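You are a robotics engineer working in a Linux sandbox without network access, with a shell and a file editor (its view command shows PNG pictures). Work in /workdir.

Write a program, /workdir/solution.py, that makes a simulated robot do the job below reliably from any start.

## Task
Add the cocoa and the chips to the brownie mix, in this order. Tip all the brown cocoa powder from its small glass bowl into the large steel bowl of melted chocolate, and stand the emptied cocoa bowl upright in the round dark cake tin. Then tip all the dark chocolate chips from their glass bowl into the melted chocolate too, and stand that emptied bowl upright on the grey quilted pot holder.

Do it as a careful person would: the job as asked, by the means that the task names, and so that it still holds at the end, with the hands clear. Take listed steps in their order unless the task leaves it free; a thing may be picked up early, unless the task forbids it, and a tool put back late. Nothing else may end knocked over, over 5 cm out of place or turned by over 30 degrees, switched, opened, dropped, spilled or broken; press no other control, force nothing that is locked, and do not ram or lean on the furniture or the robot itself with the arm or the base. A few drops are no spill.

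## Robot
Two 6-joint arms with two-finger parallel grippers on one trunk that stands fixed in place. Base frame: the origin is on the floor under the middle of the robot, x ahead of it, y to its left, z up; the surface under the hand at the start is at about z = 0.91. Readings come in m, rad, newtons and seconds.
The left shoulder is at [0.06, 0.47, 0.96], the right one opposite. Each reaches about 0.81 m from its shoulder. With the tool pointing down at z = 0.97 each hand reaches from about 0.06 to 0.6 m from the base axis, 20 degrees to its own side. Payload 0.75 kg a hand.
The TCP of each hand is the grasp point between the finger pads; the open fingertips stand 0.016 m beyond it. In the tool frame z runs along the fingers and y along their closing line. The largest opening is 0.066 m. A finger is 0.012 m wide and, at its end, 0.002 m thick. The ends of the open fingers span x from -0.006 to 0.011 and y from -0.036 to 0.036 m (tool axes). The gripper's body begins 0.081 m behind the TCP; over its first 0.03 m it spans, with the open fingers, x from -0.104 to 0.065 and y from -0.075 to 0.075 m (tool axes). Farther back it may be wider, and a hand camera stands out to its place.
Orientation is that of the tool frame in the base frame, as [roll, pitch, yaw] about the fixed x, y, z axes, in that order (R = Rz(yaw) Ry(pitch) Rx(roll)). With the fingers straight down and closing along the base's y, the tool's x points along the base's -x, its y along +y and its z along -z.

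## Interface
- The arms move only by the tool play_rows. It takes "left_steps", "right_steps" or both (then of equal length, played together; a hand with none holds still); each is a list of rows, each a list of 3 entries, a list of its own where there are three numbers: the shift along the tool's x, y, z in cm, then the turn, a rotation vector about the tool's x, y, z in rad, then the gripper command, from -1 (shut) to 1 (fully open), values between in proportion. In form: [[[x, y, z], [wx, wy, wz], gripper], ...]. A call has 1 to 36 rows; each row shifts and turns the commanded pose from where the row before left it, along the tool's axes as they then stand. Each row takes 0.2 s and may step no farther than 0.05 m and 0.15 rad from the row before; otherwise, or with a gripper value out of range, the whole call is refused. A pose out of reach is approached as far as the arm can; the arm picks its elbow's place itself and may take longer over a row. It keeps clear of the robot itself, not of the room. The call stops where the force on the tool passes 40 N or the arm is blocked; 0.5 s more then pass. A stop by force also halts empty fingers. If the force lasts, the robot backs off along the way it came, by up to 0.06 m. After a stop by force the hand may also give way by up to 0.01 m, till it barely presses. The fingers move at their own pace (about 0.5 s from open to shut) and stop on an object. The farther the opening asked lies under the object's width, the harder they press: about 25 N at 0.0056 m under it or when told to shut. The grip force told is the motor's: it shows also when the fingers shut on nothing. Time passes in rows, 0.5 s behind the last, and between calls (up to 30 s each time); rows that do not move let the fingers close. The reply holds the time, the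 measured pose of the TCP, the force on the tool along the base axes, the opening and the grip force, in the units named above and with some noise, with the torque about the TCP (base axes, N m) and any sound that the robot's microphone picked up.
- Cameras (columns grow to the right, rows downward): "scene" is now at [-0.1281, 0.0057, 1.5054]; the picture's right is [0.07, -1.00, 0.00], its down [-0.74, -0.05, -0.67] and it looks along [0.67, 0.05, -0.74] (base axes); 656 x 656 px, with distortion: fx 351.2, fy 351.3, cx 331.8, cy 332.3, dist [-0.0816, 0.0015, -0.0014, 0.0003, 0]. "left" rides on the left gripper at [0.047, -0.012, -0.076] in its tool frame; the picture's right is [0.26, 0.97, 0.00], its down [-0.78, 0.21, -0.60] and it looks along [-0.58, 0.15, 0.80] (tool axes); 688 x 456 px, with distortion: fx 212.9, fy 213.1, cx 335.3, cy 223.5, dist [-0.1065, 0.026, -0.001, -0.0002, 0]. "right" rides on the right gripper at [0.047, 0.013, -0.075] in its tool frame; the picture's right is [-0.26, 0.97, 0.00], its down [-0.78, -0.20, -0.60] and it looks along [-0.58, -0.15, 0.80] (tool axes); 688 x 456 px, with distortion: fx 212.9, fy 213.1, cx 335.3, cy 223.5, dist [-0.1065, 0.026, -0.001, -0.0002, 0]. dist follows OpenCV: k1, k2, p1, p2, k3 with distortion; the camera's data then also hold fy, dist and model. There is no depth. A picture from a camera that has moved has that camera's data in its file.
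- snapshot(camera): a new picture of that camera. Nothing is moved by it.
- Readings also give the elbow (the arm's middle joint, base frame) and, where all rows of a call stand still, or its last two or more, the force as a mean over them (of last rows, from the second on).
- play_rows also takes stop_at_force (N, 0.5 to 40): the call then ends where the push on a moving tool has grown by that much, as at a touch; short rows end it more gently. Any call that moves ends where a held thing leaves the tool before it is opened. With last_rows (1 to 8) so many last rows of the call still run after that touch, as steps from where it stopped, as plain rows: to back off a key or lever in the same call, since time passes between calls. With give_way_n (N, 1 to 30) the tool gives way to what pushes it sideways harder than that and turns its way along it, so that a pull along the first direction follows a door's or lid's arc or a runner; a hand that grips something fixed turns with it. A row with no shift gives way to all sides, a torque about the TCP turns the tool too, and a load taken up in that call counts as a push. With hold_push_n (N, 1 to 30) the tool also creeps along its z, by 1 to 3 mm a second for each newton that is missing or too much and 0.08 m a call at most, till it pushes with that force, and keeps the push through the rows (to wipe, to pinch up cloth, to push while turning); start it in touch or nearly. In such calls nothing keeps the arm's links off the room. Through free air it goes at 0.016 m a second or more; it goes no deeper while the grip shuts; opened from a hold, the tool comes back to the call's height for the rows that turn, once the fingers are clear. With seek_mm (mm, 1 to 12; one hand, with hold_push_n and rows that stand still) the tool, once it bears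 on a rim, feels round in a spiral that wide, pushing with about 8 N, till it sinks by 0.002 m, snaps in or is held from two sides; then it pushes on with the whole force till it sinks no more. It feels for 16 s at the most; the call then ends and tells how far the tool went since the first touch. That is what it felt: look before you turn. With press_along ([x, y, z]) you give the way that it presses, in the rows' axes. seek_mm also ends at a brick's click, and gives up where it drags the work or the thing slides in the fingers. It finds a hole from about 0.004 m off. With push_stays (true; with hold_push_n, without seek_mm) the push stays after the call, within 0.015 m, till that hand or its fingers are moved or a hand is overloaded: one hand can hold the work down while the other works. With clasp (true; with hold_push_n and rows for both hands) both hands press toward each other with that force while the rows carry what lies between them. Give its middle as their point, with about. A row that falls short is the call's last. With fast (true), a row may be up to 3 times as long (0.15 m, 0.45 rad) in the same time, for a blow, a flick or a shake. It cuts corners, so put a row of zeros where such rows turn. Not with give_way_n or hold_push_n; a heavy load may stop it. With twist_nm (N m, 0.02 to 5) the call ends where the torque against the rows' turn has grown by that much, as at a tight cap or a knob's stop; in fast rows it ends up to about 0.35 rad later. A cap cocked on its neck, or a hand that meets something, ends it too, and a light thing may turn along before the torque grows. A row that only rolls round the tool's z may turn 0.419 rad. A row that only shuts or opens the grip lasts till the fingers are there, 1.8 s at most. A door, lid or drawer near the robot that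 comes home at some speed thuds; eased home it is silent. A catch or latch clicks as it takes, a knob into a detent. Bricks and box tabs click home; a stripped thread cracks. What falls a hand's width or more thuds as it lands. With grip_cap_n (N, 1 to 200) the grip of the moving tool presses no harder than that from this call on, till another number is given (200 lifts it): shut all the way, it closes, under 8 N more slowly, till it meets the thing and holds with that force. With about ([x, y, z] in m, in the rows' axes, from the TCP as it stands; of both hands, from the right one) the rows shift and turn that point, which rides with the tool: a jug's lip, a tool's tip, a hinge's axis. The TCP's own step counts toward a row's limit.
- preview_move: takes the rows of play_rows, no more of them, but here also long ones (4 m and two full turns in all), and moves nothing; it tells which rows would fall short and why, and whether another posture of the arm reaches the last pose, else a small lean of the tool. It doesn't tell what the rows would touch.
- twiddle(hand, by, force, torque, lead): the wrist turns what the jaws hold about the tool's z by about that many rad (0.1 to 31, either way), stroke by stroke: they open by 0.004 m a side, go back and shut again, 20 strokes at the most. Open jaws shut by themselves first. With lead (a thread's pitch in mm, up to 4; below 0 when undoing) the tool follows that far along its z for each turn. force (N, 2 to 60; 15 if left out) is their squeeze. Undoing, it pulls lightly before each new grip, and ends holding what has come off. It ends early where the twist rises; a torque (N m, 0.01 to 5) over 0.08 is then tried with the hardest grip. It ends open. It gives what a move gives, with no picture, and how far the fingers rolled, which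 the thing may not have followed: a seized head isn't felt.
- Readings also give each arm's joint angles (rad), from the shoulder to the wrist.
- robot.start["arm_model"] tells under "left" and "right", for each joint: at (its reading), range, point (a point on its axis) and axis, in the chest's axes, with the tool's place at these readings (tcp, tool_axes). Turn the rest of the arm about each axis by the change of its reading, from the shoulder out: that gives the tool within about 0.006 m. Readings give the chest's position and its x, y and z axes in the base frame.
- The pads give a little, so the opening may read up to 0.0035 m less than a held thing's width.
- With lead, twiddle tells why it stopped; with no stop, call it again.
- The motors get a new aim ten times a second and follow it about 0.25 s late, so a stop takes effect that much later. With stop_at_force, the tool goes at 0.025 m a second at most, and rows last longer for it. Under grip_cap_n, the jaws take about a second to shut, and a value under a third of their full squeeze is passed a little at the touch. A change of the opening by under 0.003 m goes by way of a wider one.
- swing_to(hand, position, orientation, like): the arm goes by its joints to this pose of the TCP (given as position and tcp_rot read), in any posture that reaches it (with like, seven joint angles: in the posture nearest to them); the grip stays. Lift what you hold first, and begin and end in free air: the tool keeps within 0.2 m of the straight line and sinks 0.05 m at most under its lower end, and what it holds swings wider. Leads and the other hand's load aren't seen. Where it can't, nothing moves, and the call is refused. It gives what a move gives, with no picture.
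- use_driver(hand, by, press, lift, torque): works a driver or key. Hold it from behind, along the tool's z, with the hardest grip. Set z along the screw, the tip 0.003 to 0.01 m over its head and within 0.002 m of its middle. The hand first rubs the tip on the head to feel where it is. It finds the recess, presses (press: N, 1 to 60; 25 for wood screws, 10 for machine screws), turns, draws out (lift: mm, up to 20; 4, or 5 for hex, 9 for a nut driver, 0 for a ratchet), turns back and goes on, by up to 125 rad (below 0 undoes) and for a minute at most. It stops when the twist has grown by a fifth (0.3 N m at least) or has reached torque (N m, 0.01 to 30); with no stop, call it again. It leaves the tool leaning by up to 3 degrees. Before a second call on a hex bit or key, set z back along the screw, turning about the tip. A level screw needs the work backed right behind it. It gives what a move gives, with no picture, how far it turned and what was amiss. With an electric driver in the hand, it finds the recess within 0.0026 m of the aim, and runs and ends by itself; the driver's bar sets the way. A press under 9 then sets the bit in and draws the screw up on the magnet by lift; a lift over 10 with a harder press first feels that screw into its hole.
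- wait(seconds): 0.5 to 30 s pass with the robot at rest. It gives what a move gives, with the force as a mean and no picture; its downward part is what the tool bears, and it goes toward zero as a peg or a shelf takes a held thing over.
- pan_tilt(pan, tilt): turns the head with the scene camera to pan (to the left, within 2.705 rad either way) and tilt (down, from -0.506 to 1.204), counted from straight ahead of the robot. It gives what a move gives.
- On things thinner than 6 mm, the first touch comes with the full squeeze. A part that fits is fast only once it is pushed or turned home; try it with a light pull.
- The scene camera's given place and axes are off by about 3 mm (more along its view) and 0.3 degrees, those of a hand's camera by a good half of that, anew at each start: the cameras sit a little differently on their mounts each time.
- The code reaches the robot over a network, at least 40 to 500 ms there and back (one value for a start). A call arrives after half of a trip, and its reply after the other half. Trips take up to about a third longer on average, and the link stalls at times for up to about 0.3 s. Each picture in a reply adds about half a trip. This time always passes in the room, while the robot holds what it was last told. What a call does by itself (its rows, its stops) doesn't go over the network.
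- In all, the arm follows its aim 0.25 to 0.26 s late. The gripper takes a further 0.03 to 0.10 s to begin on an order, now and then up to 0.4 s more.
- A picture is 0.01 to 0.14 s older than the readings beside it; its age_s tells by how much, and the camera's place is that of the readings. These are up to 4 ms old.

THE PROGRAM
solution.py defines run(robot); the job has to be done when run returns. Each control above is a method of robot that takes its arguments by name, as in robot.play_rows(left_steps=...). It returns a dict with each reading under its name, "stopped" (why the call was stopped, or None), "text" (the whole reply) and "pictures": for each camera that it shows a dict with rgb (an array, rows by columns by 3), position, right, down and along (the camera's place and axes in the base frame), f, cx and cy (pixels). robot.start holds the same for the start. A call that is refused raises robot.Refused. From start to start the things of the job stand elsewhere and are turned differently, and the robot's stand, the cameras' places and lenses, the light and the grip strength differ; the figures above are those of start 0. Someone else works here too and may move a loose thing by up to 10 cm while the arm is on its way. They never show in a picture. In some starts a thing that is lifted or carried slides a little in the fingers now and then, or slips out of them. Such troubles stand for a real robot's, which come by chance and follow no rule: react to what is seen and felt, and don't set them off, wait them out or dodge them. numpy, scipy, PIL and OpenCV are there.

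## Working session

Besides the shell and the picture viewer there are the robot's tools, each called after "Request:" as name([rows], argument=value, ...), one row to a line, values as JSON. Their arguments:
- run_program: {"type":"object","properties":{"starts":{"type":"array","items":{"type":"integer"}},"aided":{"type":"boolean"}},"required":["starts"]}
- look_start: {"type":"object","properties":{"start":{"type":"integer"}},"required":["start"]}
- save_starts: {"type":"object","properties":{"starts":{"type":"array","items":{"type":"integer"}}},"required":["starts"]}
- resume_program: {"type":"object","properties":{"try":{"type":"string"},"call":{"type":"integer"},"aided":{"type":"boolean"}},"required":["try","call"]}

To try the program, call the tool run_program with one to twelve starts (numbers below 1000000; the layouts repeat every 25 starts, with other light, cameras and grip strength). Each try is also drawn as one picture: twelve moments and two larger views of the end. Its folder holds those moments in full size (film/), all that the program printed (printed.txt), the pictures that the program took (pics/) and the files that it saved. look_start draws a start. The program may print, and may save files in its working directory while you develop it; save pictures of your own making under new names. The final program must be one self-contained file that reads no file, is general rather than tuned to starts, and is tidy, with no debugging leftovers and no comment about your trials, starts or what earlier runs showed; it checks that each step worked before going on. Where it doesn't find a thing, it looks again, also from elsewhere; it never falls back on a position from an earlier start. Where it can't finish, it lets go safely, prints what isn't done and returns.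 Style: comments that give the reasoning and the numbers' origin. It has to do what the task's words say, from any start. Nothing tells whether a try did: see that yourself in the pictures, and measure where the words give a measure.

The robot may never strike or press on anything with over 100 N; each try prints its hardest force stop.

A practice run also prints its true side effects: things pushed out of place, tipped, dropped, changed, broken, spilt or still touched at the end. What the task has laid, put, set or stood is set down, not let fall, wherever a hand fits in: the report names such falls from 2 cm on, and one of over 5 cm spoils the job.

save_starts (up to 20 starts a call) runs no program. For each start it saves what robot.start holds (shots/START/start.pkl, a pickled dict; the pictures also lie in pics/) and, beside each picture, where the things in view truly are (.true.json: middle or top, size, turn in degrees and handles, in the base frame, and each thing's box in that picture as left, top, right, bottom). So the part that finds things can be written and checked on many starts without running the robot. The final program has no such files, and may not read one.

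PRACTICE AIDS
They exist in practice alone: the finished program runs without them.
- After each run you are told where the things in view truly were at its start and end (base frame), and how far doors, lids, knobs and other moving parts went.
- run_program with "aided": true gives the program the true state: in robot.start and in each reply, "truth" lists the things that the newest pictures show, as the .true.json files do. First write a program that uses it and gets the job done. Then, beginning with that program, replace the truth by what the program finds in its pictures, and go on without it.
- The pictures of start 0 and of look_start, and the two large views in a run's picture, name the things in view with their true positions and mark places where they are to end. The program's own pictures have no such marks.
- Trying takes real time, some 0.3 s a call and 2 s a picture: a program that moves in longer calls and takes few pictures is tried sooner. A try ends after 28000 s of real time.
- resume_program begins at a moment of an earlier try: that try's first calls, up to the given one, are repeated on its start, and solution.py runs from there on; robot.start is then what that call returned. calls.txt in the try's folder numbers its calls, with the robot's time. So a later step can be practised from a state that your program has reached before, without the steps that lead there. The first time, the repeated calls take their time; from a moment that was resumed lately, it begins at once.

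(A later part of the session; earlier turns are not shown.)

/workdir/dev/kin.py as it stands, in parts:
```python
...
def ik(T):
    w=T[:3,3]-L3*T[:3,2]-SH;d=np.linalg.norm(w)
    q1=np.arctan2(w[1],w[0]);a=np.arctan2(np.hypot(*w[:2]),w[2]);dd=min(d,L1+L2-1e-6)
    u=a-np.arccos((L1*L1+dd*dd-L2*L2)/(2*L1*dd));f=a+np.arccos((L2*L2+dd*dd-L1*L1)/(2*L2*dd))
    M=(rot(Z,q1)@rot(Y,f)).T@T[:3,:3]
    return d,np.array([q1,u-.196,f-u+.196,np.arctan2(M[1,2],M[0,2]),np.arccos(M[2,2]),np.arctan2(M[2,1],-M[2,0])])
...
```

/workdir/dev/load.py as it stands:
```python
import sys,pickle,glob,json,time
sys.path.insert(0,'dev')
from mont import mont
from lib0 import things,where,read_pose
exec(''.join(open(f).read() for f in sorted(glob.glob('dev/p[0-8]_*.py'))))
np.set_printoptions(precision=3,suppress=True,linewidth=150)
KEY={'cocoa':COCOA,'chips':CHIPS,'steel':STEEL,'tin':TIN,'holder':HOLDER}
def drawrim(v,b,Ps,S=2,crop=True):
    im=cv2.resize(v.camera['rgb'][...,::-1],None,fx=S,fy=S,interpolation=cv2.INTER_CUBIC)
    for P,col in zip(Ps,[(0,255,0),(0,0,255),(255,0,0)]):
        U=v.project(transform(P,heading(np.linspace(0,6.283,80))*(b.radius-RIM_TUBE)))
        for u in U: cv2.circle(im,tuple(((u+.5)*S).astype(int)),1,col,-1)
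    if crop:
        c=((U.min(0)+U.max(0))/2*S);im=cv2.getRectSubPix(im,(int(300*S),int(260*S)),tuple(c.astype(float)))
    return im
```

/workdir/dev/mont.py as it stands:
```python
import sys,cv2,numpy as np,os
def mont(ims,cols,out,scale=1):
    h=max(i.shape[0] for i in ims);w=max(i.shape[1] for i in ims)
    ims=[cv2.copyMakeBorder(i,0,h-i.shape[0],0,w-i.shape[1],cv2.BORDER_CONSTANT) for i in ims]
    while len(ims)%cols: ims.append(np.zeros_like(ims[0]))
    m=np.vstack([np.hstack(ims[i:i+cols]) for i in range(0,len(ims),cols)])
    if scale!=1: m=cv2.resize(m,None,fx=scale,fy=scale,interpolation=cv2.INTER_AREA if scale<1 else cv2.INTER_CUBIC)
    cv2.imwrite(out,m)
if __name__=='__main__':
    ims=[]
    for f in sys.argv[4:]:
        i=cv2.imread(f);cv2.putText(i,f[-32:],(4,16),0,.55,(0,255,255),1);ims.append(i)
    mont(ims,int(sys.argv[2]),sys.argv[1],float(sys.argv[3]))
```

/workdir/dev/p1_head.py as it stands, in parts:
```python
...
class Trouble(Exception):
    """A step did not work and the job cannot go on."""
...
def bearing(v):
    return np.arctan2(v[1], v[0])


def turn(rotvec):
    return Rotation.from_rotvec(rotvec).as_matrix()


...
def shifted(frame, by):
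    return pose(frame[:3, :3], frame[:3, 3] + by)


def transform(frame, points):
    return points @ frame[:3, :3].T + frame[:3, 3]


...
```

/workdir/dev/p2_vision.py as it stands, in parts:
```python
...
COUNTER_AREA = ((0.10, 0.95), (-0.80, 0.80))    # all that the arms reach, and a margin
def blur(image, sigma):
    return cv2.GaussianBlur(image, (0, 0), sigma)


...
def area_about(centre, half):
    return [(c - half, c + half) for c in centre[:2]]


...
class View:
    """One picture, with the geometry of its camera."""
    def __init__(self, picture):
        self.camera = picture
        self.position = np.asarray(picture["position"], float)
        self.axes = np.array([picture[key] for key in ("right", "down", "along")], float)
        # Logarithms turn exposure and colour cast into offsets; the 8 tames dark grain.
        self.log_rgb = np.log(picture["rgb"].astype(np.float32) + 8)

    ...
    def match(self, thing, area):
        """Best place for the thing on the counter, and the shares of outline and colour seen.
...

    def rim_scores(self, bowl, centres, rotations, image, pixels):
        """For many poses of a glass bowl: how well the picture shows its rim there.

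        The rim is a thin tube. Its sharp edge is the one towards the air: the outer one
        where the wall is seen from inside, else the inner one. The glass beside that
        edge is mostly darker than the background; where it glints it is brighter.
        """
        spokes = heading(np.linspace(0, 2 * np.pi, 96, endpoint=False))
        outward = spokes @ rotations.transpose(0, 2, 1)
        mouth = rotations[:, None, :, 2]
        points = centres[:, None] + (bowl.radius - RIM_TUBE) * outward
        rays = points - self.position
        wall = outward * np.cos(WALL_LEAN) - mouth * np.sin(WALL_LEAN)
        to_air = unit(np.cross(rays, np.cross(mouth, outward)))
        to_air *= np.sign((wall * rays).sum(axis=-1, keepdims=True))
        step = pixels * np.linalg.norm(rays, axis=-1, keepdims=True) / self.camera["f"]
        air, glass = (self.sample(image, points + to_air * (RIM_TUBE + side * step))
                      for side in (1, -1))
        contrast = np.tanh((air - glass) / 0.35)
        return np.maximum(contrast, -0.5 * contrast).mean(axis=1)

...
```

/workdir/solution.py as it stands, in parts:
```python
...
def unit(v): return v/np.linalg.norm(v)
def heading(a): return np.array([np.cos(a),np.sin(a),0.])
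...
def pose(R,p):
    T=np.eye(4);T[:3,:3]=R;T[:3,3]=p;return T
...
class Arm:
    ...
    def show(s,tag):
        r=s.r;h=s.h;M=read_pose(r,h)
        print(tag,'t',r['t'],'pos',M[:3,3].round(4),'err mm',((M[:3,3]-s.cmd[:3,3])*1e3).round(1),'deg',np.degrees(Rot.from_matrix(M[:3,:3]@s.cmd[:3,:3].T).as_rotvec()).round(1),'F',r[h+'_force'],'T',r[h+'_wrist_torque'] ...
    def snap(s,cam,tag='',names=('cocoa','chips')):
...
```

View /workdir/view/m.png

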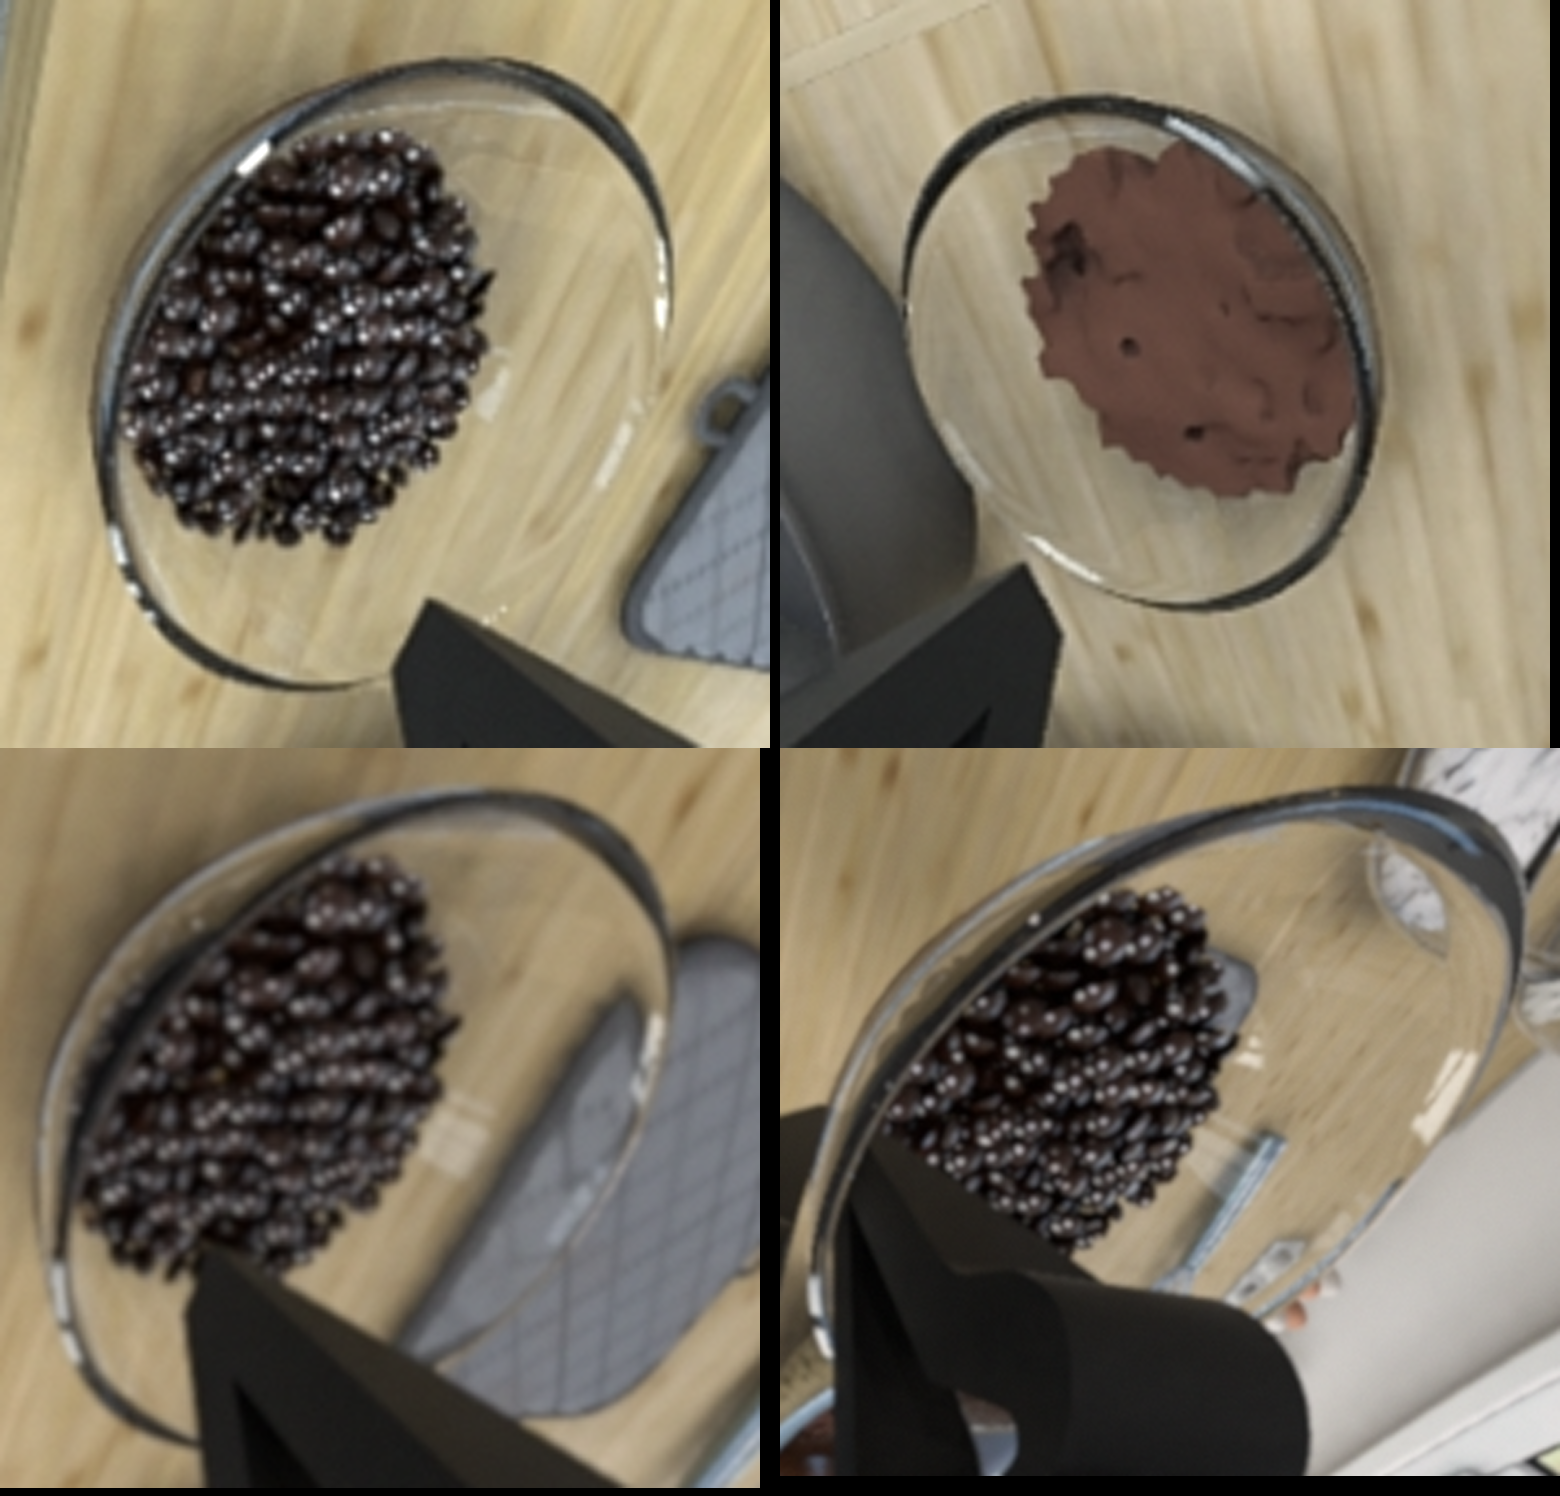

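```bash
cd /workdir; python3 - <<'EOF'
s=open('dev/p2_vision.py').read()
i=s.index('        contrast = np.tanh')
s=s[:i]+'''        return np.maximum(np.tanh((air - glass) / 0.35), 0).mean(axis=1)


def fit_rim(bowl, sights, shift_spread, turn_spread):
    """Pose of a glass bowl as the last sight shows it, and the share of its rim seen there.

    A sight is (view, guessed pose of the bowl, pose of the tool). All guesses get the same
    shift and the same turn about the TCP, with the given spreads in tool axes. A cloud of
    these is narrowed round its best members while the pictures go from blurred to sharp.
    Straying from the guess costs a little, which settles what the pictures leave open.
    """
    random = np.random.default_rng(0)
    cloud = random.normal(size=(2000, 6))
    for pixels in np.geomspace(3.5, 1.0, 16):
        cost = 0.003 * (cloud ** 2).sum(axis=1)
        for view, guess, tool in sights:
            axes, tcp = tool[:3, :3], tool[:3, 3]
            turns = turn(cloud[:, 3:] * turn_spread @ axes.T)
            centres = tcp + turns @ (guess[:3, 3] - tcp) + cloud[:, :3] * shift_spread @ axes.T
            rotations = turns @ guess[:3, :3]
            scores = view.rim_scores(bowl, centres, rotations, pixels)
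            cost -= scores
        order = np.argsort(cost)
        elite = cloud[order[:40]]
        cloud = random.multivariate_normal(elite.mean(axis=0), 1.5 * np.cov(elite.T), 400)
    return pose(rotations[order[0]], centres[order[0]]), scores[order[0]]


'''
s=s.replace("def rim_scores(self, bowl, centres, rotations, image, pixels):","def rim_scores(self, bowl, centres, rotations, pixels):")
s=s.replace("        air, glass = (","        image = blur(self.log_rgb[..., 1], 0.6 * pixels)\n        air, glass = (")
s=s.replace("edge is mostly darker than the background; where it glints it is brighter.","edge is darker than the background.")
open('dev/p2_vision.py','w').write(s)
EOF
cat > dev/p3_arm.py <<'EOF'
# ---------------------------------------------------------------- moving

FULL_OPENING = 0.066
# Corners of the gripper's body (given with the task) and of the wrist behind it, in tool axes.
HAND_HULL = np.array([(x, y, z) for x in (-0.104, -0.02, 0.065) for y in (-0.075, 0, 0.075)
                      for z in (-0.081, -0.111)]
                     + [(x, y, -0.2) for x in (-0.03, 0.03) for y in (-0.03, 0.03)])


class Setback(Exception):
    """A step went wrong in a way that a fresh look and a fresh grip may mend."""


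class Arm:
    """One arm, moved by poses of its tool in the base frame."""

    def __init__(self, robot, name):
        self.robot, self.name = robot, name
        self.side = 1 if name == "right" else -1        # the left arm mirrors the right
        self.reply = robot.start
        self.home = self.aim = self.tool
        self.opening = FULL_OPENING
        model = robot.start["arm_model"][name]
        shoulder, elbow, wrist = (np.array(model["point"][i]) for i in (1, 3, 5))
        self.shoulder = shoulder + robot.start["chest position"]
        self.hand_length = np.linalg.norm(model["tcp"] - wrist)
        # 15 mm short of straight, the elbow still has 25 degrees to bend.
        self.reach = np.linalg.norm(elbow - shoulder) + np.linalg.norm(wrist - elbow) - 0.015

    def reading(self, key):
        return self.reply[f"{self.name}_{key}"]

    @property
    def tool(self):
        rotation = Rotation.from_euler("xyz", self.reading("tcp_rot"))
        return pose(rotation.as_matrix(), self.reading("position"))

    @property
    def holds_glass(self):
        """The glass reads 3 to 4 mm between the shut fingers."""
        return self.opening == 0 and 0.0012 < self.reading("width") < 0.012

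    def look(self):
        return View(self.robot.snapshot(camera=self.name)["pictures"][self.name])

    def wrist_from_shoulder(self, tool):
        return tool[:3, 3] - self.hand_length * tool[:3, 2] - self.shoulder

    def reaches(self, tool):
        return np.linalg.norm(self.wrist_from_shoulder(tool)) <= self.reach

    def drawn_into_reach(self, tool):
        """The pose, shifted level towards the shoulder as far as need be."""
        x, y, z = self.wrist_from_shoulder(tool)
        excess = np.hypot(x, y) - np.sqrt(max(self.reach ** 2 - z ** 2, 0))
        return shifted(tool, -max(excess, 0) * heading(bearing((x, y))))

    def rows_through(self, poses, step, angle):
        rows, last = [], self.aim
        grip = 2 * self.opening / FULL_OPENING - 1
        for goal in poses:
            shift = goal[:3, 3] - last[:3, 3]
            spin = Rotation.from_matrix(last[:3, :3].T @ goal[:3, :3]).as_rotvec()
            count = 1 + int(max(np.linalg.norm(shift) / step, np.linalg.norm(spin) / angle))
            for i in range(count):
                axes = last[:3, :3] @ turn(spin * i / count)
                rows.append([(100 * shift @ axes / count).tolist(), (spin / count).tolist(), grip])
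            last = goal
        return rows

    def try_move(self, *poses, step=0.04, angle=0.145, **options):
        """Go through the poses by at most step and angle a row; return why it stopped, if so."""
        rows = self.rows_through(poses, step, angle)
        for first in range(0, len(rows), 36):
            self.reply = self.robot.play_rows(**{f"{self.name}_steps": rows[first:first + 36]},
                                              **options)
            if self.reply["stopped"]:
                self.aim = self.tool
                return self.reply["stopped"]
        self.aim = poses[-1]
        return None

    def move(self, *poses, **options):
        """A move that should meet nothing and lose nothing."""
        held = self.holds_glass
        stopped = self.try_move(*poses, **options)
        if held and not self.holds_glass:
            raise Setback("the bowl slipped out of the fingers")
        if stopped:
            raise Setback(f"the {self.name} arm was stopped: {stopped}")

    def set_opening(self, opening):
        """Three still rows cover the fingers' delay and their half second of travel."""
        self.opening = opening
        self.try_move(*[self.aim] * 3)


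EOF
cat > dev/p4_job.py <<'EOF'
# ---------------------------------------------------------------- the job

# The steel bowl is the tallest thing on the way. The arm sags by up to 22 mm as it moves
# and reads up to 10 mm wrong, so whatever is told to stay above this level clears it.
SAFE_Z = COUNTER_Z + STEEL.height + 0.045
PINCH_DEPTH = 0.008                 # TCP under the rim: the fingertips stay above the contents

# The pour, in degrees. The contents begin to run at a tilt of about 80. LIP is the angle
# round the rim from the fingers to the lowest spot: pouring sideways reaches farthest, and
# rolling the hand on top later on keeps it clear of the steel bowl. MOUTH is the angle from
# the arm's direction to the way the mouth faces: it keeps the wrist bent and within its range.
POUR_TILT = (0, 55, 80, 105, 125, 160)
POUR_LIP = (95, 103, 128, 158, 172, 178)
POUR_MOUTH = (95, 106, 118, 127, 130, 130)
READY_TILT = 55                     # nothing runs out yet
FULL_TILT = 146


class Kitchen:
    """Where the things stand, by the head camera."""

    def __init__(self, robot):
        self.robot = robot
        self.view = View(robot.start["pictures"]["scene"])
        self.places = {}

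    def look(self):
        self.view = View(self.robot.snapshot(camera="scene")["pictures"]["scene"])

    def spot(self, thing):
        """Note where the newest picture shows the thing; False if it does not."""
        place, outline, colour = self.view.match(thing, COUNTER_AREA)
        # In plain view the things show over 0.45 of their outline and 0.7 of their colour.
        seen = outline > 0.3 and colour > 0.3
        if seen:
            self.places[thing] = place
        return seen

    def find(self, thing):
        """Spot the thing, turning the head to the counter's middle and ends if need be."""
        pans = [0.0, 0.4, -0.4]
        while not self.spot(thing):
            if not pans:
                raise Trouble(f"the {thing.name} is not to be seen")
            self.robot.pan_tilt(pan=pans.pop(0), tilt=0.75)
            self.look()


class Errand:
    """One arm empties one glass bowl into the steel bowl and stands it on its target."""

    def __init__(self, kitchen, arm, bowl, target, floor_height):
        self.kitchen, self.arm, self.bowl, self.target = kitchen, arm, bowl, target
        self.floor_z = COUNTER_Z + floor_height
        self.emptied = False
        # The tool in the bowl's frame: fingers along the wall, one on either side of it.
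        along = -np.cos(WALL_LEAN) * Z - np.sin(WALL_LEAN) * X
        across = arm.side * Y
        self.pinch = pose(np.column_stack([across, np.cross(along, across), along]),
                          (bowl.radius - RIM_TUBE) * X + PINCH_DEPTH * along)
        self.hold = self.pinch      # the same, as last measured in the hand
        # The glass from rim to foot, in shares of its radius and height.
        self.hull = np.array([bowl.radius * wide * spoke - bowl.height * deep * Z
                              for spoke in heading(np.radians(np.arange(0, 360, 15)))
                              for wide, deep in ((1, 0), (0.9, 0.4), (0.75, 0.75), (0.45, 1))])

    def upright(self, foot, azimuth):
        """Pose of the bowl with its foot there and the pinched spot towards the azimuth."""
        return pose(turn(azimuth * Z), foot + (self.bowl.height - RIM_TUBE) * Z)

    def carried(self, place, azimuth, foot_z=SAFE_Z):
        """Tool pose with the bowl over a place, leaning to the shoulder if it is too far."""
        bowl = self.upright(np.append(place[:2], foot_z), azimuth)
        axis = unit(np.cross(place - self.arm.shoulder, Z))
        for lean in np.radians(np.arange(31)):
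            tool = pose(turn(lean * axis) @ bowl[:3, :3], bowl[:3, 3]) @ self.hold
            if self.arm.reaches(tool):
                return tool
        raise Trouble("the place is out of reach")

    def best_azimuth(self, foot):
        """Side to hold a bowl that stands there by: the shoulder's, unless it is cramped."""
        nearest = bearing(self.arm.shoulder - foot)

        def merit(swing):
            tool = self.upright(foot, nearest + swing) @ self.hold
            points = transform(tool, HAND_HULL)
            room = 0.03                                  # more than this is no better
            for thing in (STEEL, TIN):
                offsets = points - self.kitchen.places[thing]
                beside = np.hypot(offsets[:, 0], offsets[:, 1]) - thing.radius
                room = min(room, np.maximum(beside, offsets[:, 2] - thing.height).min())
            excess = np.linalg.norm(self.arm.wrist_from_shoulder(tool)) - self.arm.reach
            return room - max(excess, 0) - 0.005 * abs(swing)

        return nearest + max(np.radians(np.arange(-60, 61, 5)), key=merit)

    def pick_up(self):
        arm, bowl = self.arm, self.bowl
        self.hold = self.pinch
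        place = self.kitchen.places[bowl]
        camera = transform(np.linalg.inv(arm.home), arm.robot.start["pictures"][arm.name]["position"])
        arm.opening = 0.04
        for _ in range(4):
            azimuth = self.best_azimuth(place)
            rim = self.upright(place, azimuth)
            grasp = rim @ self.pinch
            arm.move(shifted(grasp, rim[:3, 3] + 0.17 * Z - transform(grasp, camera)))
            above = arm.look()
            seen, outline, colour = above.match(bowl, area_about(place, 0.22))
            print("DBG above", seen, outline, colour, np.degrees(azimuth))
            if outline < 0.25 or colour < 0.3:
                raise Setback(f"the hand camera does not show the {bowl.name}")
            off, place = np.linalg.norm(seen - place), seen
            if off < 0.03:
                break
        guess = self.upright(place, azimuth)
        sights = [(above, guess, arm.tool)]
        rim, score = fit_rim(bowl, sights, 0.007, 0.02)
        print("DBG fit1", rim[:3, 3], np.degrees(rim[:2, 2]), score)
        grasp = pose(guess[:3, :3], rim[:3, 3]) @ self.pinch
        arm.move(shifted(grasp, -0.08 * grasp[:3, 2]), shifted(grasp, -0.04 * grasp[:3, 2]), step=0.025)
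        sights.append((arm.look(), guess, arm.tool))
        rim, score = fit_rim(bowl, sights, 0.007, 0.05)
        print("DBG fit2", rim[:3, 3], np.degrees(rim[:2, 2]), score)
        if score < 0.25:
            raise Setback(f"the {bowl.name} is no longer under the hand")
        grasp = rim @ self.pinch
        arm.move(shifted(grasp, -0.03 * grasp[:3, 2]), grasp, step=0.012)
        arm.look()  # DBG
        arm.set_opening(0)
        if not arm.holds_glass:
            raise Setback("the fingers missed the rim")
        self.kitchen.places[bowl] = place
        self.lifted = self.carried(place, azimuth)
        arm.move(shifted(grasp, 0.01 * Z), self.lifted, step=0.025)
        self.measure_hold()

    def measure_hold(self):
        view, tool = self.arm.look(), self.arm.tool
        rim, score = fit_rim(self.bowl, [(view, tool @ np.linalg.inv(self.pinch), tool)],
                             (0.003, 0.001, 0.004), (0.05, 0.08, 0.03))
        d = self.pinch @ np.linalg.inv(tool) @ rim
        print("DBG hold", d[:3, 3] * 1e3, np.degrees(d[:2, 2]), score)
        return view

    def pouring(self, tilt):
        """Tool pose with the bowl tilted over the middle of the steel bowl, as low as is safe."""
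        arm, steel = self.arm, self.kitchen.places[STEEL]
        lip, mouth = (arm.side * np.radians(np.interp(tilt, POUR_TILT, column))
                      for column in (POUR_LIP, POUR_MOUTH))
        facing = bearing(steel - arm.shoulder) - mouth
        rotation = turn(facing * Z) @ turn(np.radians(tilt) * Y) @ turn(-lip * Z)
        # What slides over the lip lands about 15 mm ahead of it.
        centre = steel - 0.015 * heading(facing) - self.bowl.radius * rotation @ heading(lip)
        bowl = pose(rotation, centre)
        tool = bowl @ self.hold
        lowest = min(transform(bowl, self.hull)[:, 2].min(), transform(tool, HAND_HULL)[:, 2].min())
        return arm.drawn_into_reach(shifted(tool, (SAFE_Z - lowest) * Z))

    def tilt_through(self, tilts):
        self.arm.move(*map(self.pouring, tilts))

    def pour(self):
        self.tilt_through([20, 38, READY_TILT])
        self.kitchen.look()
        print("DBG steel", self.kitchen.view.match(STEEL, COUNTER_AREA))
        self.kitchen.spot(STEEL)
        self.tilt_through(np.arange(READY_TILT, 131, 4))
        self.arm.look()  # DBG
        self.tilt_through([138, FULL_TILT, FULL_TILT, FULL_TILT])
        self.arm.look()  # DBG
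        self.kitchen.look()  # DBG
        self.tilt_through([FULL_TILT - 8, FULL_TILT] * 3)
        self.arm.look()  # DBG
        self.tilt_through([125, 105, 80, 55, 20])

    def put_down(self):
        arm, target = self.arm, self.target
        place = self.kitchen.places[target]
        for _ in range(4):
            azimuth = self.best_azimuth(np.append(place[:2], self.floor_z))
            arm.move(self.carried(place, azimuth))
            seen, outline, colour = arm.look().match(target, area_about(place, 0.26))
            print("DBG target", place, seen, outline, colour, np.degrees(azimuth))
            self.kitchen.look()  # DBG
            if outline < 0.2 or colour < 0.2:
                break
            off, place = np.linalg.norm(seen - place), seen
            if off < 0.035:
                break
        if target is TIN:
            place = place - 0.01 * heading(azimuth)
        arm.move(*[self.carried(place, azimuth, z) for z in np.linspace(SAFE_Z, self.floor_z + 0.02, 7)])
        arm.look()  # DBG
        touched = arm.try_move(self.carried(place, azimuth, self.floor_z - 0.025), step=0.004, stop_at_force=5)
        print("DBG touch", touched)
        arm.look()  # DBG
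        arm.set_opening(0.022)
        clear = shifted(arm.aim, -0.05 * arm.aim[:3, 2])
        arm.move(clear, self.carried(place, azimuth, self.floor_z + 0.12), step=0.02)
        arm.look()  # DBG

    def run(self):
        self.pick_up()
        self.pour()
        self.arm.move(self.lifted)
        self.measure_hold()
        self.put_down()
        self.arm.move(self.arm.home)
        self.kitchen.look()


def run(robot):
    kitchen = Kitchen(robot)
    for thing in (STEEL, TIN, HOLDER, COCOA, CHIPS):
        kitchen.find(thing)
    for errand in (Errand(kitchen, Arm(robot, "right"), COCOA, TIN, 0.004),
                   Errand(kitchen, Arm(robot, "left"), CHIPS, HOLDER, HOLDER.height)):
        try:
            kitchen.find(errand.bowl)
            errand.run()
        except Setback as e:
            print("SETBACK", e)
            kitchen.look(); errand.arm.look()
            errand.arm.try_move(errand.arm.home)
            kitchen.look()
EOF
cat > dev/p9_log.py <<'EOF'


# development wrapper: records every call
_run = run
def run(robot):
    import pickle
    np.set_printoptions(precision=3, suppress=True, linewidth=200)
    log = [('start', {}, robot.start)]
    class Proxy:
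        start = robot.start
        Refused = robot.Refused
        def __getattr__(self, n):
            def f(**kw):
                r = getattr(robot, n)(**kw)
                log.append((n, kw, r))
                return r
            return f
    try:
        _run(Proxy())
    finally:
        pickle.dump(log, open('log.pkl', 'wb'))
EOF
cat > dev/t7.py <<'EOF'
import sys;sys.path.insert(0,'dev')
from kin import ik
exec(open('dev/load.py').read())
class R: start=pickle.load(open('shots/0/start.pkl','rb'))
k=Kitchen(R);a=Arm(R,'right')
for b in (COCOA,CHIPS):
  e=Errand(k,a,b,TIN,.004)
  for c in([.54,.05,.91],[.44,-.1,.91]):
    k.places[STEEL]=np.array(c);print(b.name,c)
    for t in(20,38,55,70,80,95,110,125,146,160):
        T=e.pouring(t);B=T@np.linalg.inv(e.hold);P=transform(B,e.hull[::4]);lip=P[P[:,2].argmin()]
        d,q=ik(T);print('  ',t,round(d,3),np.degrees(q).round(),(lip-[c[0],c[1],0]))
    print(len(a.rows_through([e.pouring(55)]+[e.pouring(t) for t in np.arange(55,147,4)],.04,.145))-len(a.rows_through([e.pouring(55)],.04,.145)))
EOF
python3 dev/t7.py; cat dev/p[0-9]_*.py > solution.py
```

```text
cocoa bowl [0.54, 0.05, 0.91]
   20 0.591 [ 50.  31.  37.  14.  93. -64.] [-0.085 -0.082  1.103]
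   38 0.591 [ 46.  34.  37.  30.  86. -59.] [-0.076 -0.058  1.086]
   55 0.591 [ 41.  37.  37.  46.  78. -57.] [-0.059 -0.033  1.074]
   70 0.591 [ 40.  39.  37.  55.  71. -41.] [-0.044 -0.019  1.063]
   80 0.591 [ 38.  41.  37.  62.  66. -32.] [-0.029 -0.008  1.061]
   95 0.591 [ 35.  44.  37.  76.  62. -19.] [-0.021  0.     1.061]
   110 0.591 [ 32.  48.  37.  94.  62. -15.] [-0.007  0.01   1.061]
   125 0.591 [ 31.  52.  37. 111.  66. -15.] [-0.011  0.013  1.084]
   146 0.591 [ 31.  54.  37. 134.  72. -21.] [-0.003  0.012  1.15 ]
   160 0.591 [ 33.  55.  37. 148.  76. -24.] [-0.015  0.006  1.198]
23
cocoa bowl [0.44, -0.1, 0.91]
   20 0.551 [ 49.  16.  60.  13.  85. -65.] [-0.003  0.017  1.103]
   38 0.529 [ 42.  13.  70.  31.  76. -66.] [-0.004  0.015  1.086]
   55 0.501 [ 36.  10.  80.  50.  70. -71.] [-0.005  0.014  1.074]
   70 0.484 [ 33.   9.  85.  63.  64. -59.] [-0.004  0.015  1.063]
   80 0.472 [ 31.   8.  89.  72.  62. -53.] [0.002 0.016 1.061]
   95 0.46 [ 27.   9.  93.  87.  65. -44.] [0.001 0.015 1.061]
   110 0.442 [ 23.  12.  97. 103.  72. -40.] [0.002 0.015 1.061]
   125 0.434 [ 20.  15. 100. 116.  83. -37.] [-0.008  0.014  1.084]
   146 0.435 [ 21.  18. 100. 134.  96. -36.] [0.003 0.015 1.15 ]
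   160 0.443 [ 24.  21.  97. 147. 102. -33.] [0.001 0.015 1.198]
23
chips bowl [0.54, 0.05, 0.91]
   20 0.591 [ 52.  29.  37.  13.  95. -62.] [-0.081 -0.082  1.11 ]
   38 0.591 [ 47.  32.  37.  29.  87. -57.] [-0.072 -0.058  1.09 ]
   55 0.591 [ 43.  36.  37.  45.  79. -55.] [-0.056 -0.032  1.075]
   70 0.591 [ 41.  37.  37.  54.  71. -38.] [-0.044 -0.019  1.064]
   80 0.591 [ 39.  39.  37.  61.  66. -29.] [-0.029 -0.009  1.061]
   95 0.591 [ 35.  41.  37.  75.  63. -16.] [-0.023 -0.001  1.061]
   110 0.591 [ 32.  46.  37.  93.  63. -12.] [-0.007  0.01   1.061]
   125 0.586 [ 29.  50.  41. 112.  68. -16.] [-0.01   0.014  1.062]
   146 0.587 [ 29.  52.  40. 134.  74. -21.] [0.003 0.015 1.135]
   160 0.591 [ 31.  55.  37. 148.  78. -22.] [-0.005  0.012  1.189]
23
chips bowl [0.44, -0.1, 0.91]
   20 0.552 [ 51.  15.  60.  13.  86. -63.] [-0.002  0.018  1.11 ]
   38 0.529 [ 44.  11.  70.  30.  76. -63.] [-0.003  0.016  1.09 ]
   55 0.501 [ 37.   8.  80.  49.  70. -69.] [-0.005  0.014  1.075]
   70 0.486 [ 35.   7.  84.  61.  64. -56.] [-0.003  0.015  1.064]
   80 0.476 [ 32.   6.  88.  71.  62. -49.] [0.004 0.017 1.061]
   95 0.466 [ 27.   7.  91.  85.  65. -39.] [0.002 0.016 1.061]
   110 0.447 [ 22.   9.  96. 101.  72. -36.] [0.003 0.015 1.061]
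   125 0.428 [ 18.  14. 101. 115.  85. -36.] [-0.01   0.014  1.062]
   146 0.428 [ 18.  17. 101. 133.  98. -35.] [0.004 0.015 1.135]
   160 0.436 [ 20.  19.  99. 146. 104. -31.] [0.001 0.015 1.189]
23
```

Request:
run_program(starts=[1,2,6,7], aided=true)

```text
start 1: the program ran to its end; ended at 92 s after 66 calls; force stops 0; side effects: none; picture: runs/006_start1/film.png
truly, at the start (base frame, m): small glass bowl of cocoa middle [0.404, -0.306, 0.938], turned -159.0 degrees; large steel mixing bowl middle [0.54, 0.0, 0.963], turned -90.0 degrees; cake tin top [0.63, -0.26, 0.914], turned -90.0 degrees; glass bowl of chocolate chips middle [0.416, 0.304, 0.943], turned 54.0 degrees; pot holder middle [0.63, 0.27, 0.916], turned -90.0 degrees; cake tin middle [0.63, -0.26, 0.947], turned -90.0 degrees
truly, at the end (base frame, m): small glass bowl of cocoa middle [0.647, -0.261, 0.942], turned -171.0 degrees; large steel mixing bowl middle [0.54, 0.0, 0.963], turned -90.0 degrees; cake tin top [0.63, -0.26, 0.914], turned -90.0 degrees; glass bowl of chocolate chips middle [0.621, 0.287, 0.953], turned 67.0 degrees; pot holder middle [0.63, 0.27, 0.916], turned -90.0 degrees
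truly, parts that move: top right bench unit drawer slides from 0 (shut) to 475 (open) mm: 0 at the start, 0 to 0 on the way, 0 at the end; top left bench unit drawer slides from 0 (shut) to 475 (open) mm: 0 at the start, 0 to 0 on the way, 0 at the end
DBG above [ 0.412 -0.31   0.91 ] 0.5521613955497742 0.9819376 -155.01784904918108
DBG fit1 [ 0.41  -0.313  0.963] [-0.256  0.877] 0.49837956
DBG fit2 [ 0.403 -0.306  0.958] [-1.879  2.353] 0.55969477
DBG hold [-1.363  0.895 -7.218] [2.063 0.597] 0.4776427
DBG steel (array([0.558, 0.   , 0.91 ]), np.float64(0.5443646907806396), np.float32(0.9259924))
DBG hold [-0.351  1.226 -7.654] [2.336 0.145] 0.48774537
DBG target [ 0.636 -0.256  0.91 ] [ 0.638 -0.262  0.91 ] 0.4414082467556 0.5890691 -159.6163248912732
DBG touch stopped in row 4 (right hand): the force on the tool changed by as much as was asked; the commanded pose now lies on the row's line, as far along as the tool got
DBG above [0.422 0.304 0.91 ] 0.5842415690422058 0.7822222 155.1488300443799
DBG fit1 [0.419 0.306 0.973] [ 0.163 -0.537] 0.5787331
DBG fit2 [0.416 0.304 0.972] [0.761 1.108] 0.48669374
DBG hold [-1.132 -5.001 -4.776] [-0.23   2.135] 0.38422927
DBG steel (array([0.54, 0.  , 0.91]), np.float64(0.5595885515213013), np.float32(0.8693397))
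DBG hold [-0.651 -6.307 -4.363] [-0.589  2.064] 0.3631197
DBG target [0.622 0.272 0.91 ] [0.616 0.282 0.91 ] 0.5534206628799438 0.8543316 160.6074236932525
DBG touch stopped in row 5 (left hand): the force on the tool changed by as much as was asked; the commanded pose now lies on the row's line, as far along as the tool got

start 2: the program ran to its end; ended at 99 s after 66 calls; force stops 0; side effects: none; picture: runs/006_start2/film.png
truly, at the start (base frame, m): small glass bowl of cocoa middle [0.309, -0.288, 0.938], turned 11.0 degrees; large steel mixing bowl middle [0.44, -0.05, 0.963], turned -90.0 degrees; cake tin top [0.53, -0.31, 0.914], turned -90.0 degrees; glass bowl of chocolate chips middle [0.316, 0.214, 0.943], turned 35.0 degrees; pot holder middle [0.537, 0.218, 0.916], turned -85.0 degrees; cake tin middle [0.53, -0.31, 0.947], turned -90.0 degrees; kitchen scale tare button middle [0.544, 0.695, 0.929], slid to -0.0 (shut 0.0, open 0.002); large glass bowl of sugar middle [0.655, 0.47, 0.963], turned -90.0 degrees; top left bench unit drawer middle [0.467, 0.565, 0.779], slid to 0.0 (shut 0.0, open 0.475)
truly, at the end (base frame, m): small glass bowl of cocoa middle [0.535, -0.307, 0.942], turned -12.0 degrees; large steel mixing bowl middle [0.44, -0.05, 0.963], turned -90.0 degrees; glass bowl of chocolate chips middle [0.531, 0.222, 0.953], turned 59.0 degrees; pot holder middle [0.537, 0.218, 0.916], turned -85.0 degrees; cake tin middle [0.53, -0.31, 0.947], turned -90.0 degrees; kitchen scale tare button middle [0.544, 0.695, 0.929], slid to -0.0 (shut 0.0, open 0.002); large glass bowl of sugar middle [0.655, 0.47, 0.963], turned -90.0 degrees; top left bench unit drawer middle [0.467, 0.565, 0.779], slid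 to 0.0 (shut 0.0, open 0.475)
truly, parts that move: kitchen scale tare button slides from 0 (shut) to 2 (open) mm: -0 at the start, -0 to -0 on the way, -0 at the end; top left bench unit drawer slides from 0 (shut) to 475 (open) mm: 0 at the start, 0 to 0 on the way, 0 at the end; top right bench unit drawer slides from 0 (shut) to 475 (open) mm: 0 at the start, 0 to 0 on the way, 0 at the end
DBG above [ 0.308 -0.286  0.91 ] 0.5799494981765747 0.99835795 -142.5946433685914
DBG fit1 [ 0.31  -0.288  0.962] [-0.257  0.273] 0.52344364
DBG fit2 [ 0.305 -0.286  0.962] [-0.189 -0.899] 0.5050165
DBG hold [-0.868  1.7   -3.305] [-0.426 -0.094] 0.4304154
DBG steel (array([ 0.43, -0.05,  0.91]), np.float64(0.7381435632705688), np.float32(0.90983444))
DBG hold [-2.057  1.521 -1.966] [7.225 6.055] 0.40210304
DBG target [ 0.522 -0.308  0.91 ] [ 0.53  -0.306  0.91 ] 0.5344799757003784 0.1630178 -160.67681568183818
DBG touch stopped in row 9 (right hand): the force on the tool changed by as much as was asked; the commanded pose now lies on the row's line, as far along as the tool got
DBG above [0.32  0.214 0.91 ] 0.5739569664001465 0.6666667 134.54528113830696
DBG fit1 [0.318 0.216 0.974] [-0.124 -0.495] 0.5079644
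DBG fit2 [0.317 0.216 0.973] [1.347 0.03 ] 0.4566939
DBG hold [-1.395 -6.533 -1.491] [3.898 1.973] 0.48609403
DBG steel (array([ 0.43, -0.05,  0.91]), np.float64(0.5968574285507202), np.float32(0.9279872))
DBG hold [ 0.715 -6.653 -0.904] [3.254 2.362] 0.46938094
DBG target [0.518 0.216 0.91 ] [0.526 0.22  0.91 ] 0.4635762870311737 0.78964037 150.9879001805985
DBG touch stopped in row 8 (left hand): the force on the tool changed by as much as was asked; the commanded pose now lies on the row's line, as far along as the tool got

start 6: the program ran to its end; ended at 117 s after 66 calls; force stops 0; side effects: none; picture: runs/006_start6/film.png
truly, at the start (base frame, m): small glass bowl of cocoa middle [0.324, -0.355, 0.938], turned 160.0 degrees; large steel mixing bowl middle [0.44, -0.1, 0.963], turned -90.0 degrees; cake tin top [0.53, -0.36, 0.914], turned -90.0 degrees; glass bowl of chocolate chips middle [0.326, 0.174, 0.943], turned 5.0 degrees; pot holder middle [0.53, 0.17, 0.916], turned -90.0 degrees; cake tin middle [0.53, -0.36, 0.947], turned -90.0 degrees; kitchen scale tare button middle [0.544, 0.645, 0.929], slid to -0.0 (shut 0.0, open 0.002); large glass bowl of sugar middle [0.655, 0.42, 0.963], turned -90.0 degrees; top left bench unit drawer middle [0.467, 0.515, 0.779], slid to 0.0 (shut 0.0, open 0.475)
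truly, at the end (base frame, m): small glass bowl of cocoa middle [0.55, -0.362, 0.942], turned 146.0 degrees; large steel mixing bowl middle [0.44, -0.1, 0.963], turned -90.0 degrees; cake tin top [0.53, -0.36, 0.914], turned -90.0 degrees; glass bowl of chocolate chips middle [0.513, 0.178, 0.953], turned 23.0 degrees; pot holder middle [0.53, 0.17, 0.916], turned -90.0 degrees; cake tin middle [0.53, -0.36, 0.947], turned -90.0 degrees; kitchen scale tare button middle [0.544, 0.645, 0.929], slid to -0.0 (shut 0.0, open 0.002); large glass bowl of sugar middle [0.655, 0.42, 0.963], turned -90.0 degrees; top left bench unit drawer middle [0.467, 0.515, 0.779], slid to 0.0 (shut 0.0, open 0.475)
truly, parts that move: kitchen scale tare button slides from 0 (shut) to 2 (open) mm: -0 at the start, -0 to -0 on the way, -0 at the end; top left bench unit drawer slides from 0 (shut) to 475 (open) mm: 0 at the start, 0 to 0 on the way, 0 at the end; top right bench unit drawer slides from 0 (shut) to 475 (open) mm: 0 at the start, 0 to 0 on the way, 0 at the end
DBG above [ 0.332 -0.354  0.91 ] 0.6213189363479614 0.99671596 -157.3724273761137
DBG fit1 [ 0.33  -0.358  0.965] [0.647 1.533] 0.5616116
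DBG fit2 [ 0.322 -0.353  0.964] [-1.213  0.485] 0.47367537
DBG hold [-0.456  1.059 -3.098] [3.051 2.453] 0.4174626
DBG steel (array([ 0.436, -0.1  ,  0.91 ]), np.float64(0.6434646248817444), np.float32(0.9832436))
DBG hold [-0.187  2.134 -3.82 ] [4.671 3.304] 0.41931972
DBG target [ 0.532 -0.358  0.91 ] [ 0.54 -0.36  0.91] 0.5350496768951416 0.678847 -161.6485454532371
DBG touch stopped in row 8 (right hand): the force on the tool changed by as much as was asked; the commanded pose now lies on the row's line, as far along as the tool got
DBG above [0.326 0.174 0.91 ] 0.5736418962478638 0.7448889 132.5527779883772
DBG fit1 [0.323 0.175 0.971] [ 0.318 -1.021] 0.5736224
DBG fit2 [0.323 0.175 0.969] [ 2.591 -0.043] 0.43085673
DBG hold [-1.29  -1.691 -1.747] [3.659 3.595] 0.48111963
DBG steel (array([ 0.436, -0.098,  0.91 ]), np.float64(0.673524022102356), np.float32(0.7773788))
DBG hold [-0.334 -1.951 -2.939] [4.729 4.031] 0.46235335
DBG target [0.524 0.172 0.91 ] [0.508 0.176 0.91 ] 0.5594048500061035 0.8464148 147.28412914381278
DBG touch stopped in row 6 (left hand): the force on the tool changed by as much as was asked; the commanded pose now lies on the row's line, as far along as the tool got

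start 7: the program ran to its end; ended at 83 s after 56 calls; force stops 1, the hardest at 40 N; side effects: cocoa bowl is still touched; picture: runs/006_start7/film.png
truly, at the start (base frame, m): small glass bowl of cocoa middle [0.431, -0.266, 0.938], turned -23.0 degrees; large steel mixing bowl middle [0.54, 0.0, 0.963], turned -90.0 degrees; cake tin top [0.63, -0.26, 0.914], turned -90.0 degrees; glass bowl of chocolate chips middle [0.397, 0.331, 0.943], turned -71.0 degrees; pot holder middle [0.66, 0.266, 0.916], turned 85.0 degrees
truly, at the end (base frame, m): small glass bowl of cocoa middle [0.295, -0.517, 1.118], turned -144.0 degrees; large steel mixing bowl middle [0.54, 0.0, 0.963], turned -90.0 degrees; cake tin top [0.63, -0.26, 0.914], turned -90.0 degrees; glass bowl of chocolate chips middle [0.671, 0.274, 0.953], turned -67.0 degrees; pot holder middle [0.66, 0.266, 0.916], turned 85.0 degrees
truly, parts that move: top right bench unit drawer slides from 0 (shut) to 475 (open) mm: 0 at the start, 0 to 0 on the way, 0 at the end; top left bench unit drawer slides from 0 (shut) to 475 (open) mm: 0 at the start, 0 to 0 on the way, 0 at the end
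DBG above [ 0.43  -0.262  0.91 ] 0.575631856918335 0.99671596 -150.54771611353002
DBG fit1 [ 0.429 -0.264  0.96 ] [ 0.165 -0.002] 0.524008
DBG fit2 [ 0.431 -0.267  0.959] [ 0.723 -1.567] 0.45487058
DBG hold [-1.376  1.247 -4.555] [ 0.59  -1.901] 0.43191457
DBG steel (array([0.534, 0.002, 0.91 ]), np.float64(0.6000781655311584), np.float32(0.92659086))
SETBACK the right arm was stopped: stopped in row 18 (right hand): the force on the tool passed its limit at 40 N (the readings are from after the stop); the commanded pose is now the measured one
DBG above [0.394 0.33  0.91 ] 0.567436933517456 0.65511113 157.64216770266077
DBG fit1 [0.392 0.328 0.972] [0.474 0.497] 0.5711405
DBG fit2 [0.393 0.332 0.973] [-1.117  0.509] 0.48626098
DBG hold [ 0.502 -3.343 -1.443] [ 3.151 -4.43 ] 0.46668115
DBG steel (array([0.532, 0.002, 0.91 ]), np.float64(0.6023720502853394), np.float32(0.8613605))
DBG hold [ 2.038 -5.684 -1.586] [ 3.342 -0.632] 0.47657225
DBG target [0.674 0.268 0.91 ] [0.668 0.272 0.91 ] 0.5470806360244751 0.96199954 161.7724608808125
DBG touch stopped in row 3 (left hand): the force on the tool changed by as much as was asked; the commanded pose now lies on the row's line, as far along as the tool got
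```

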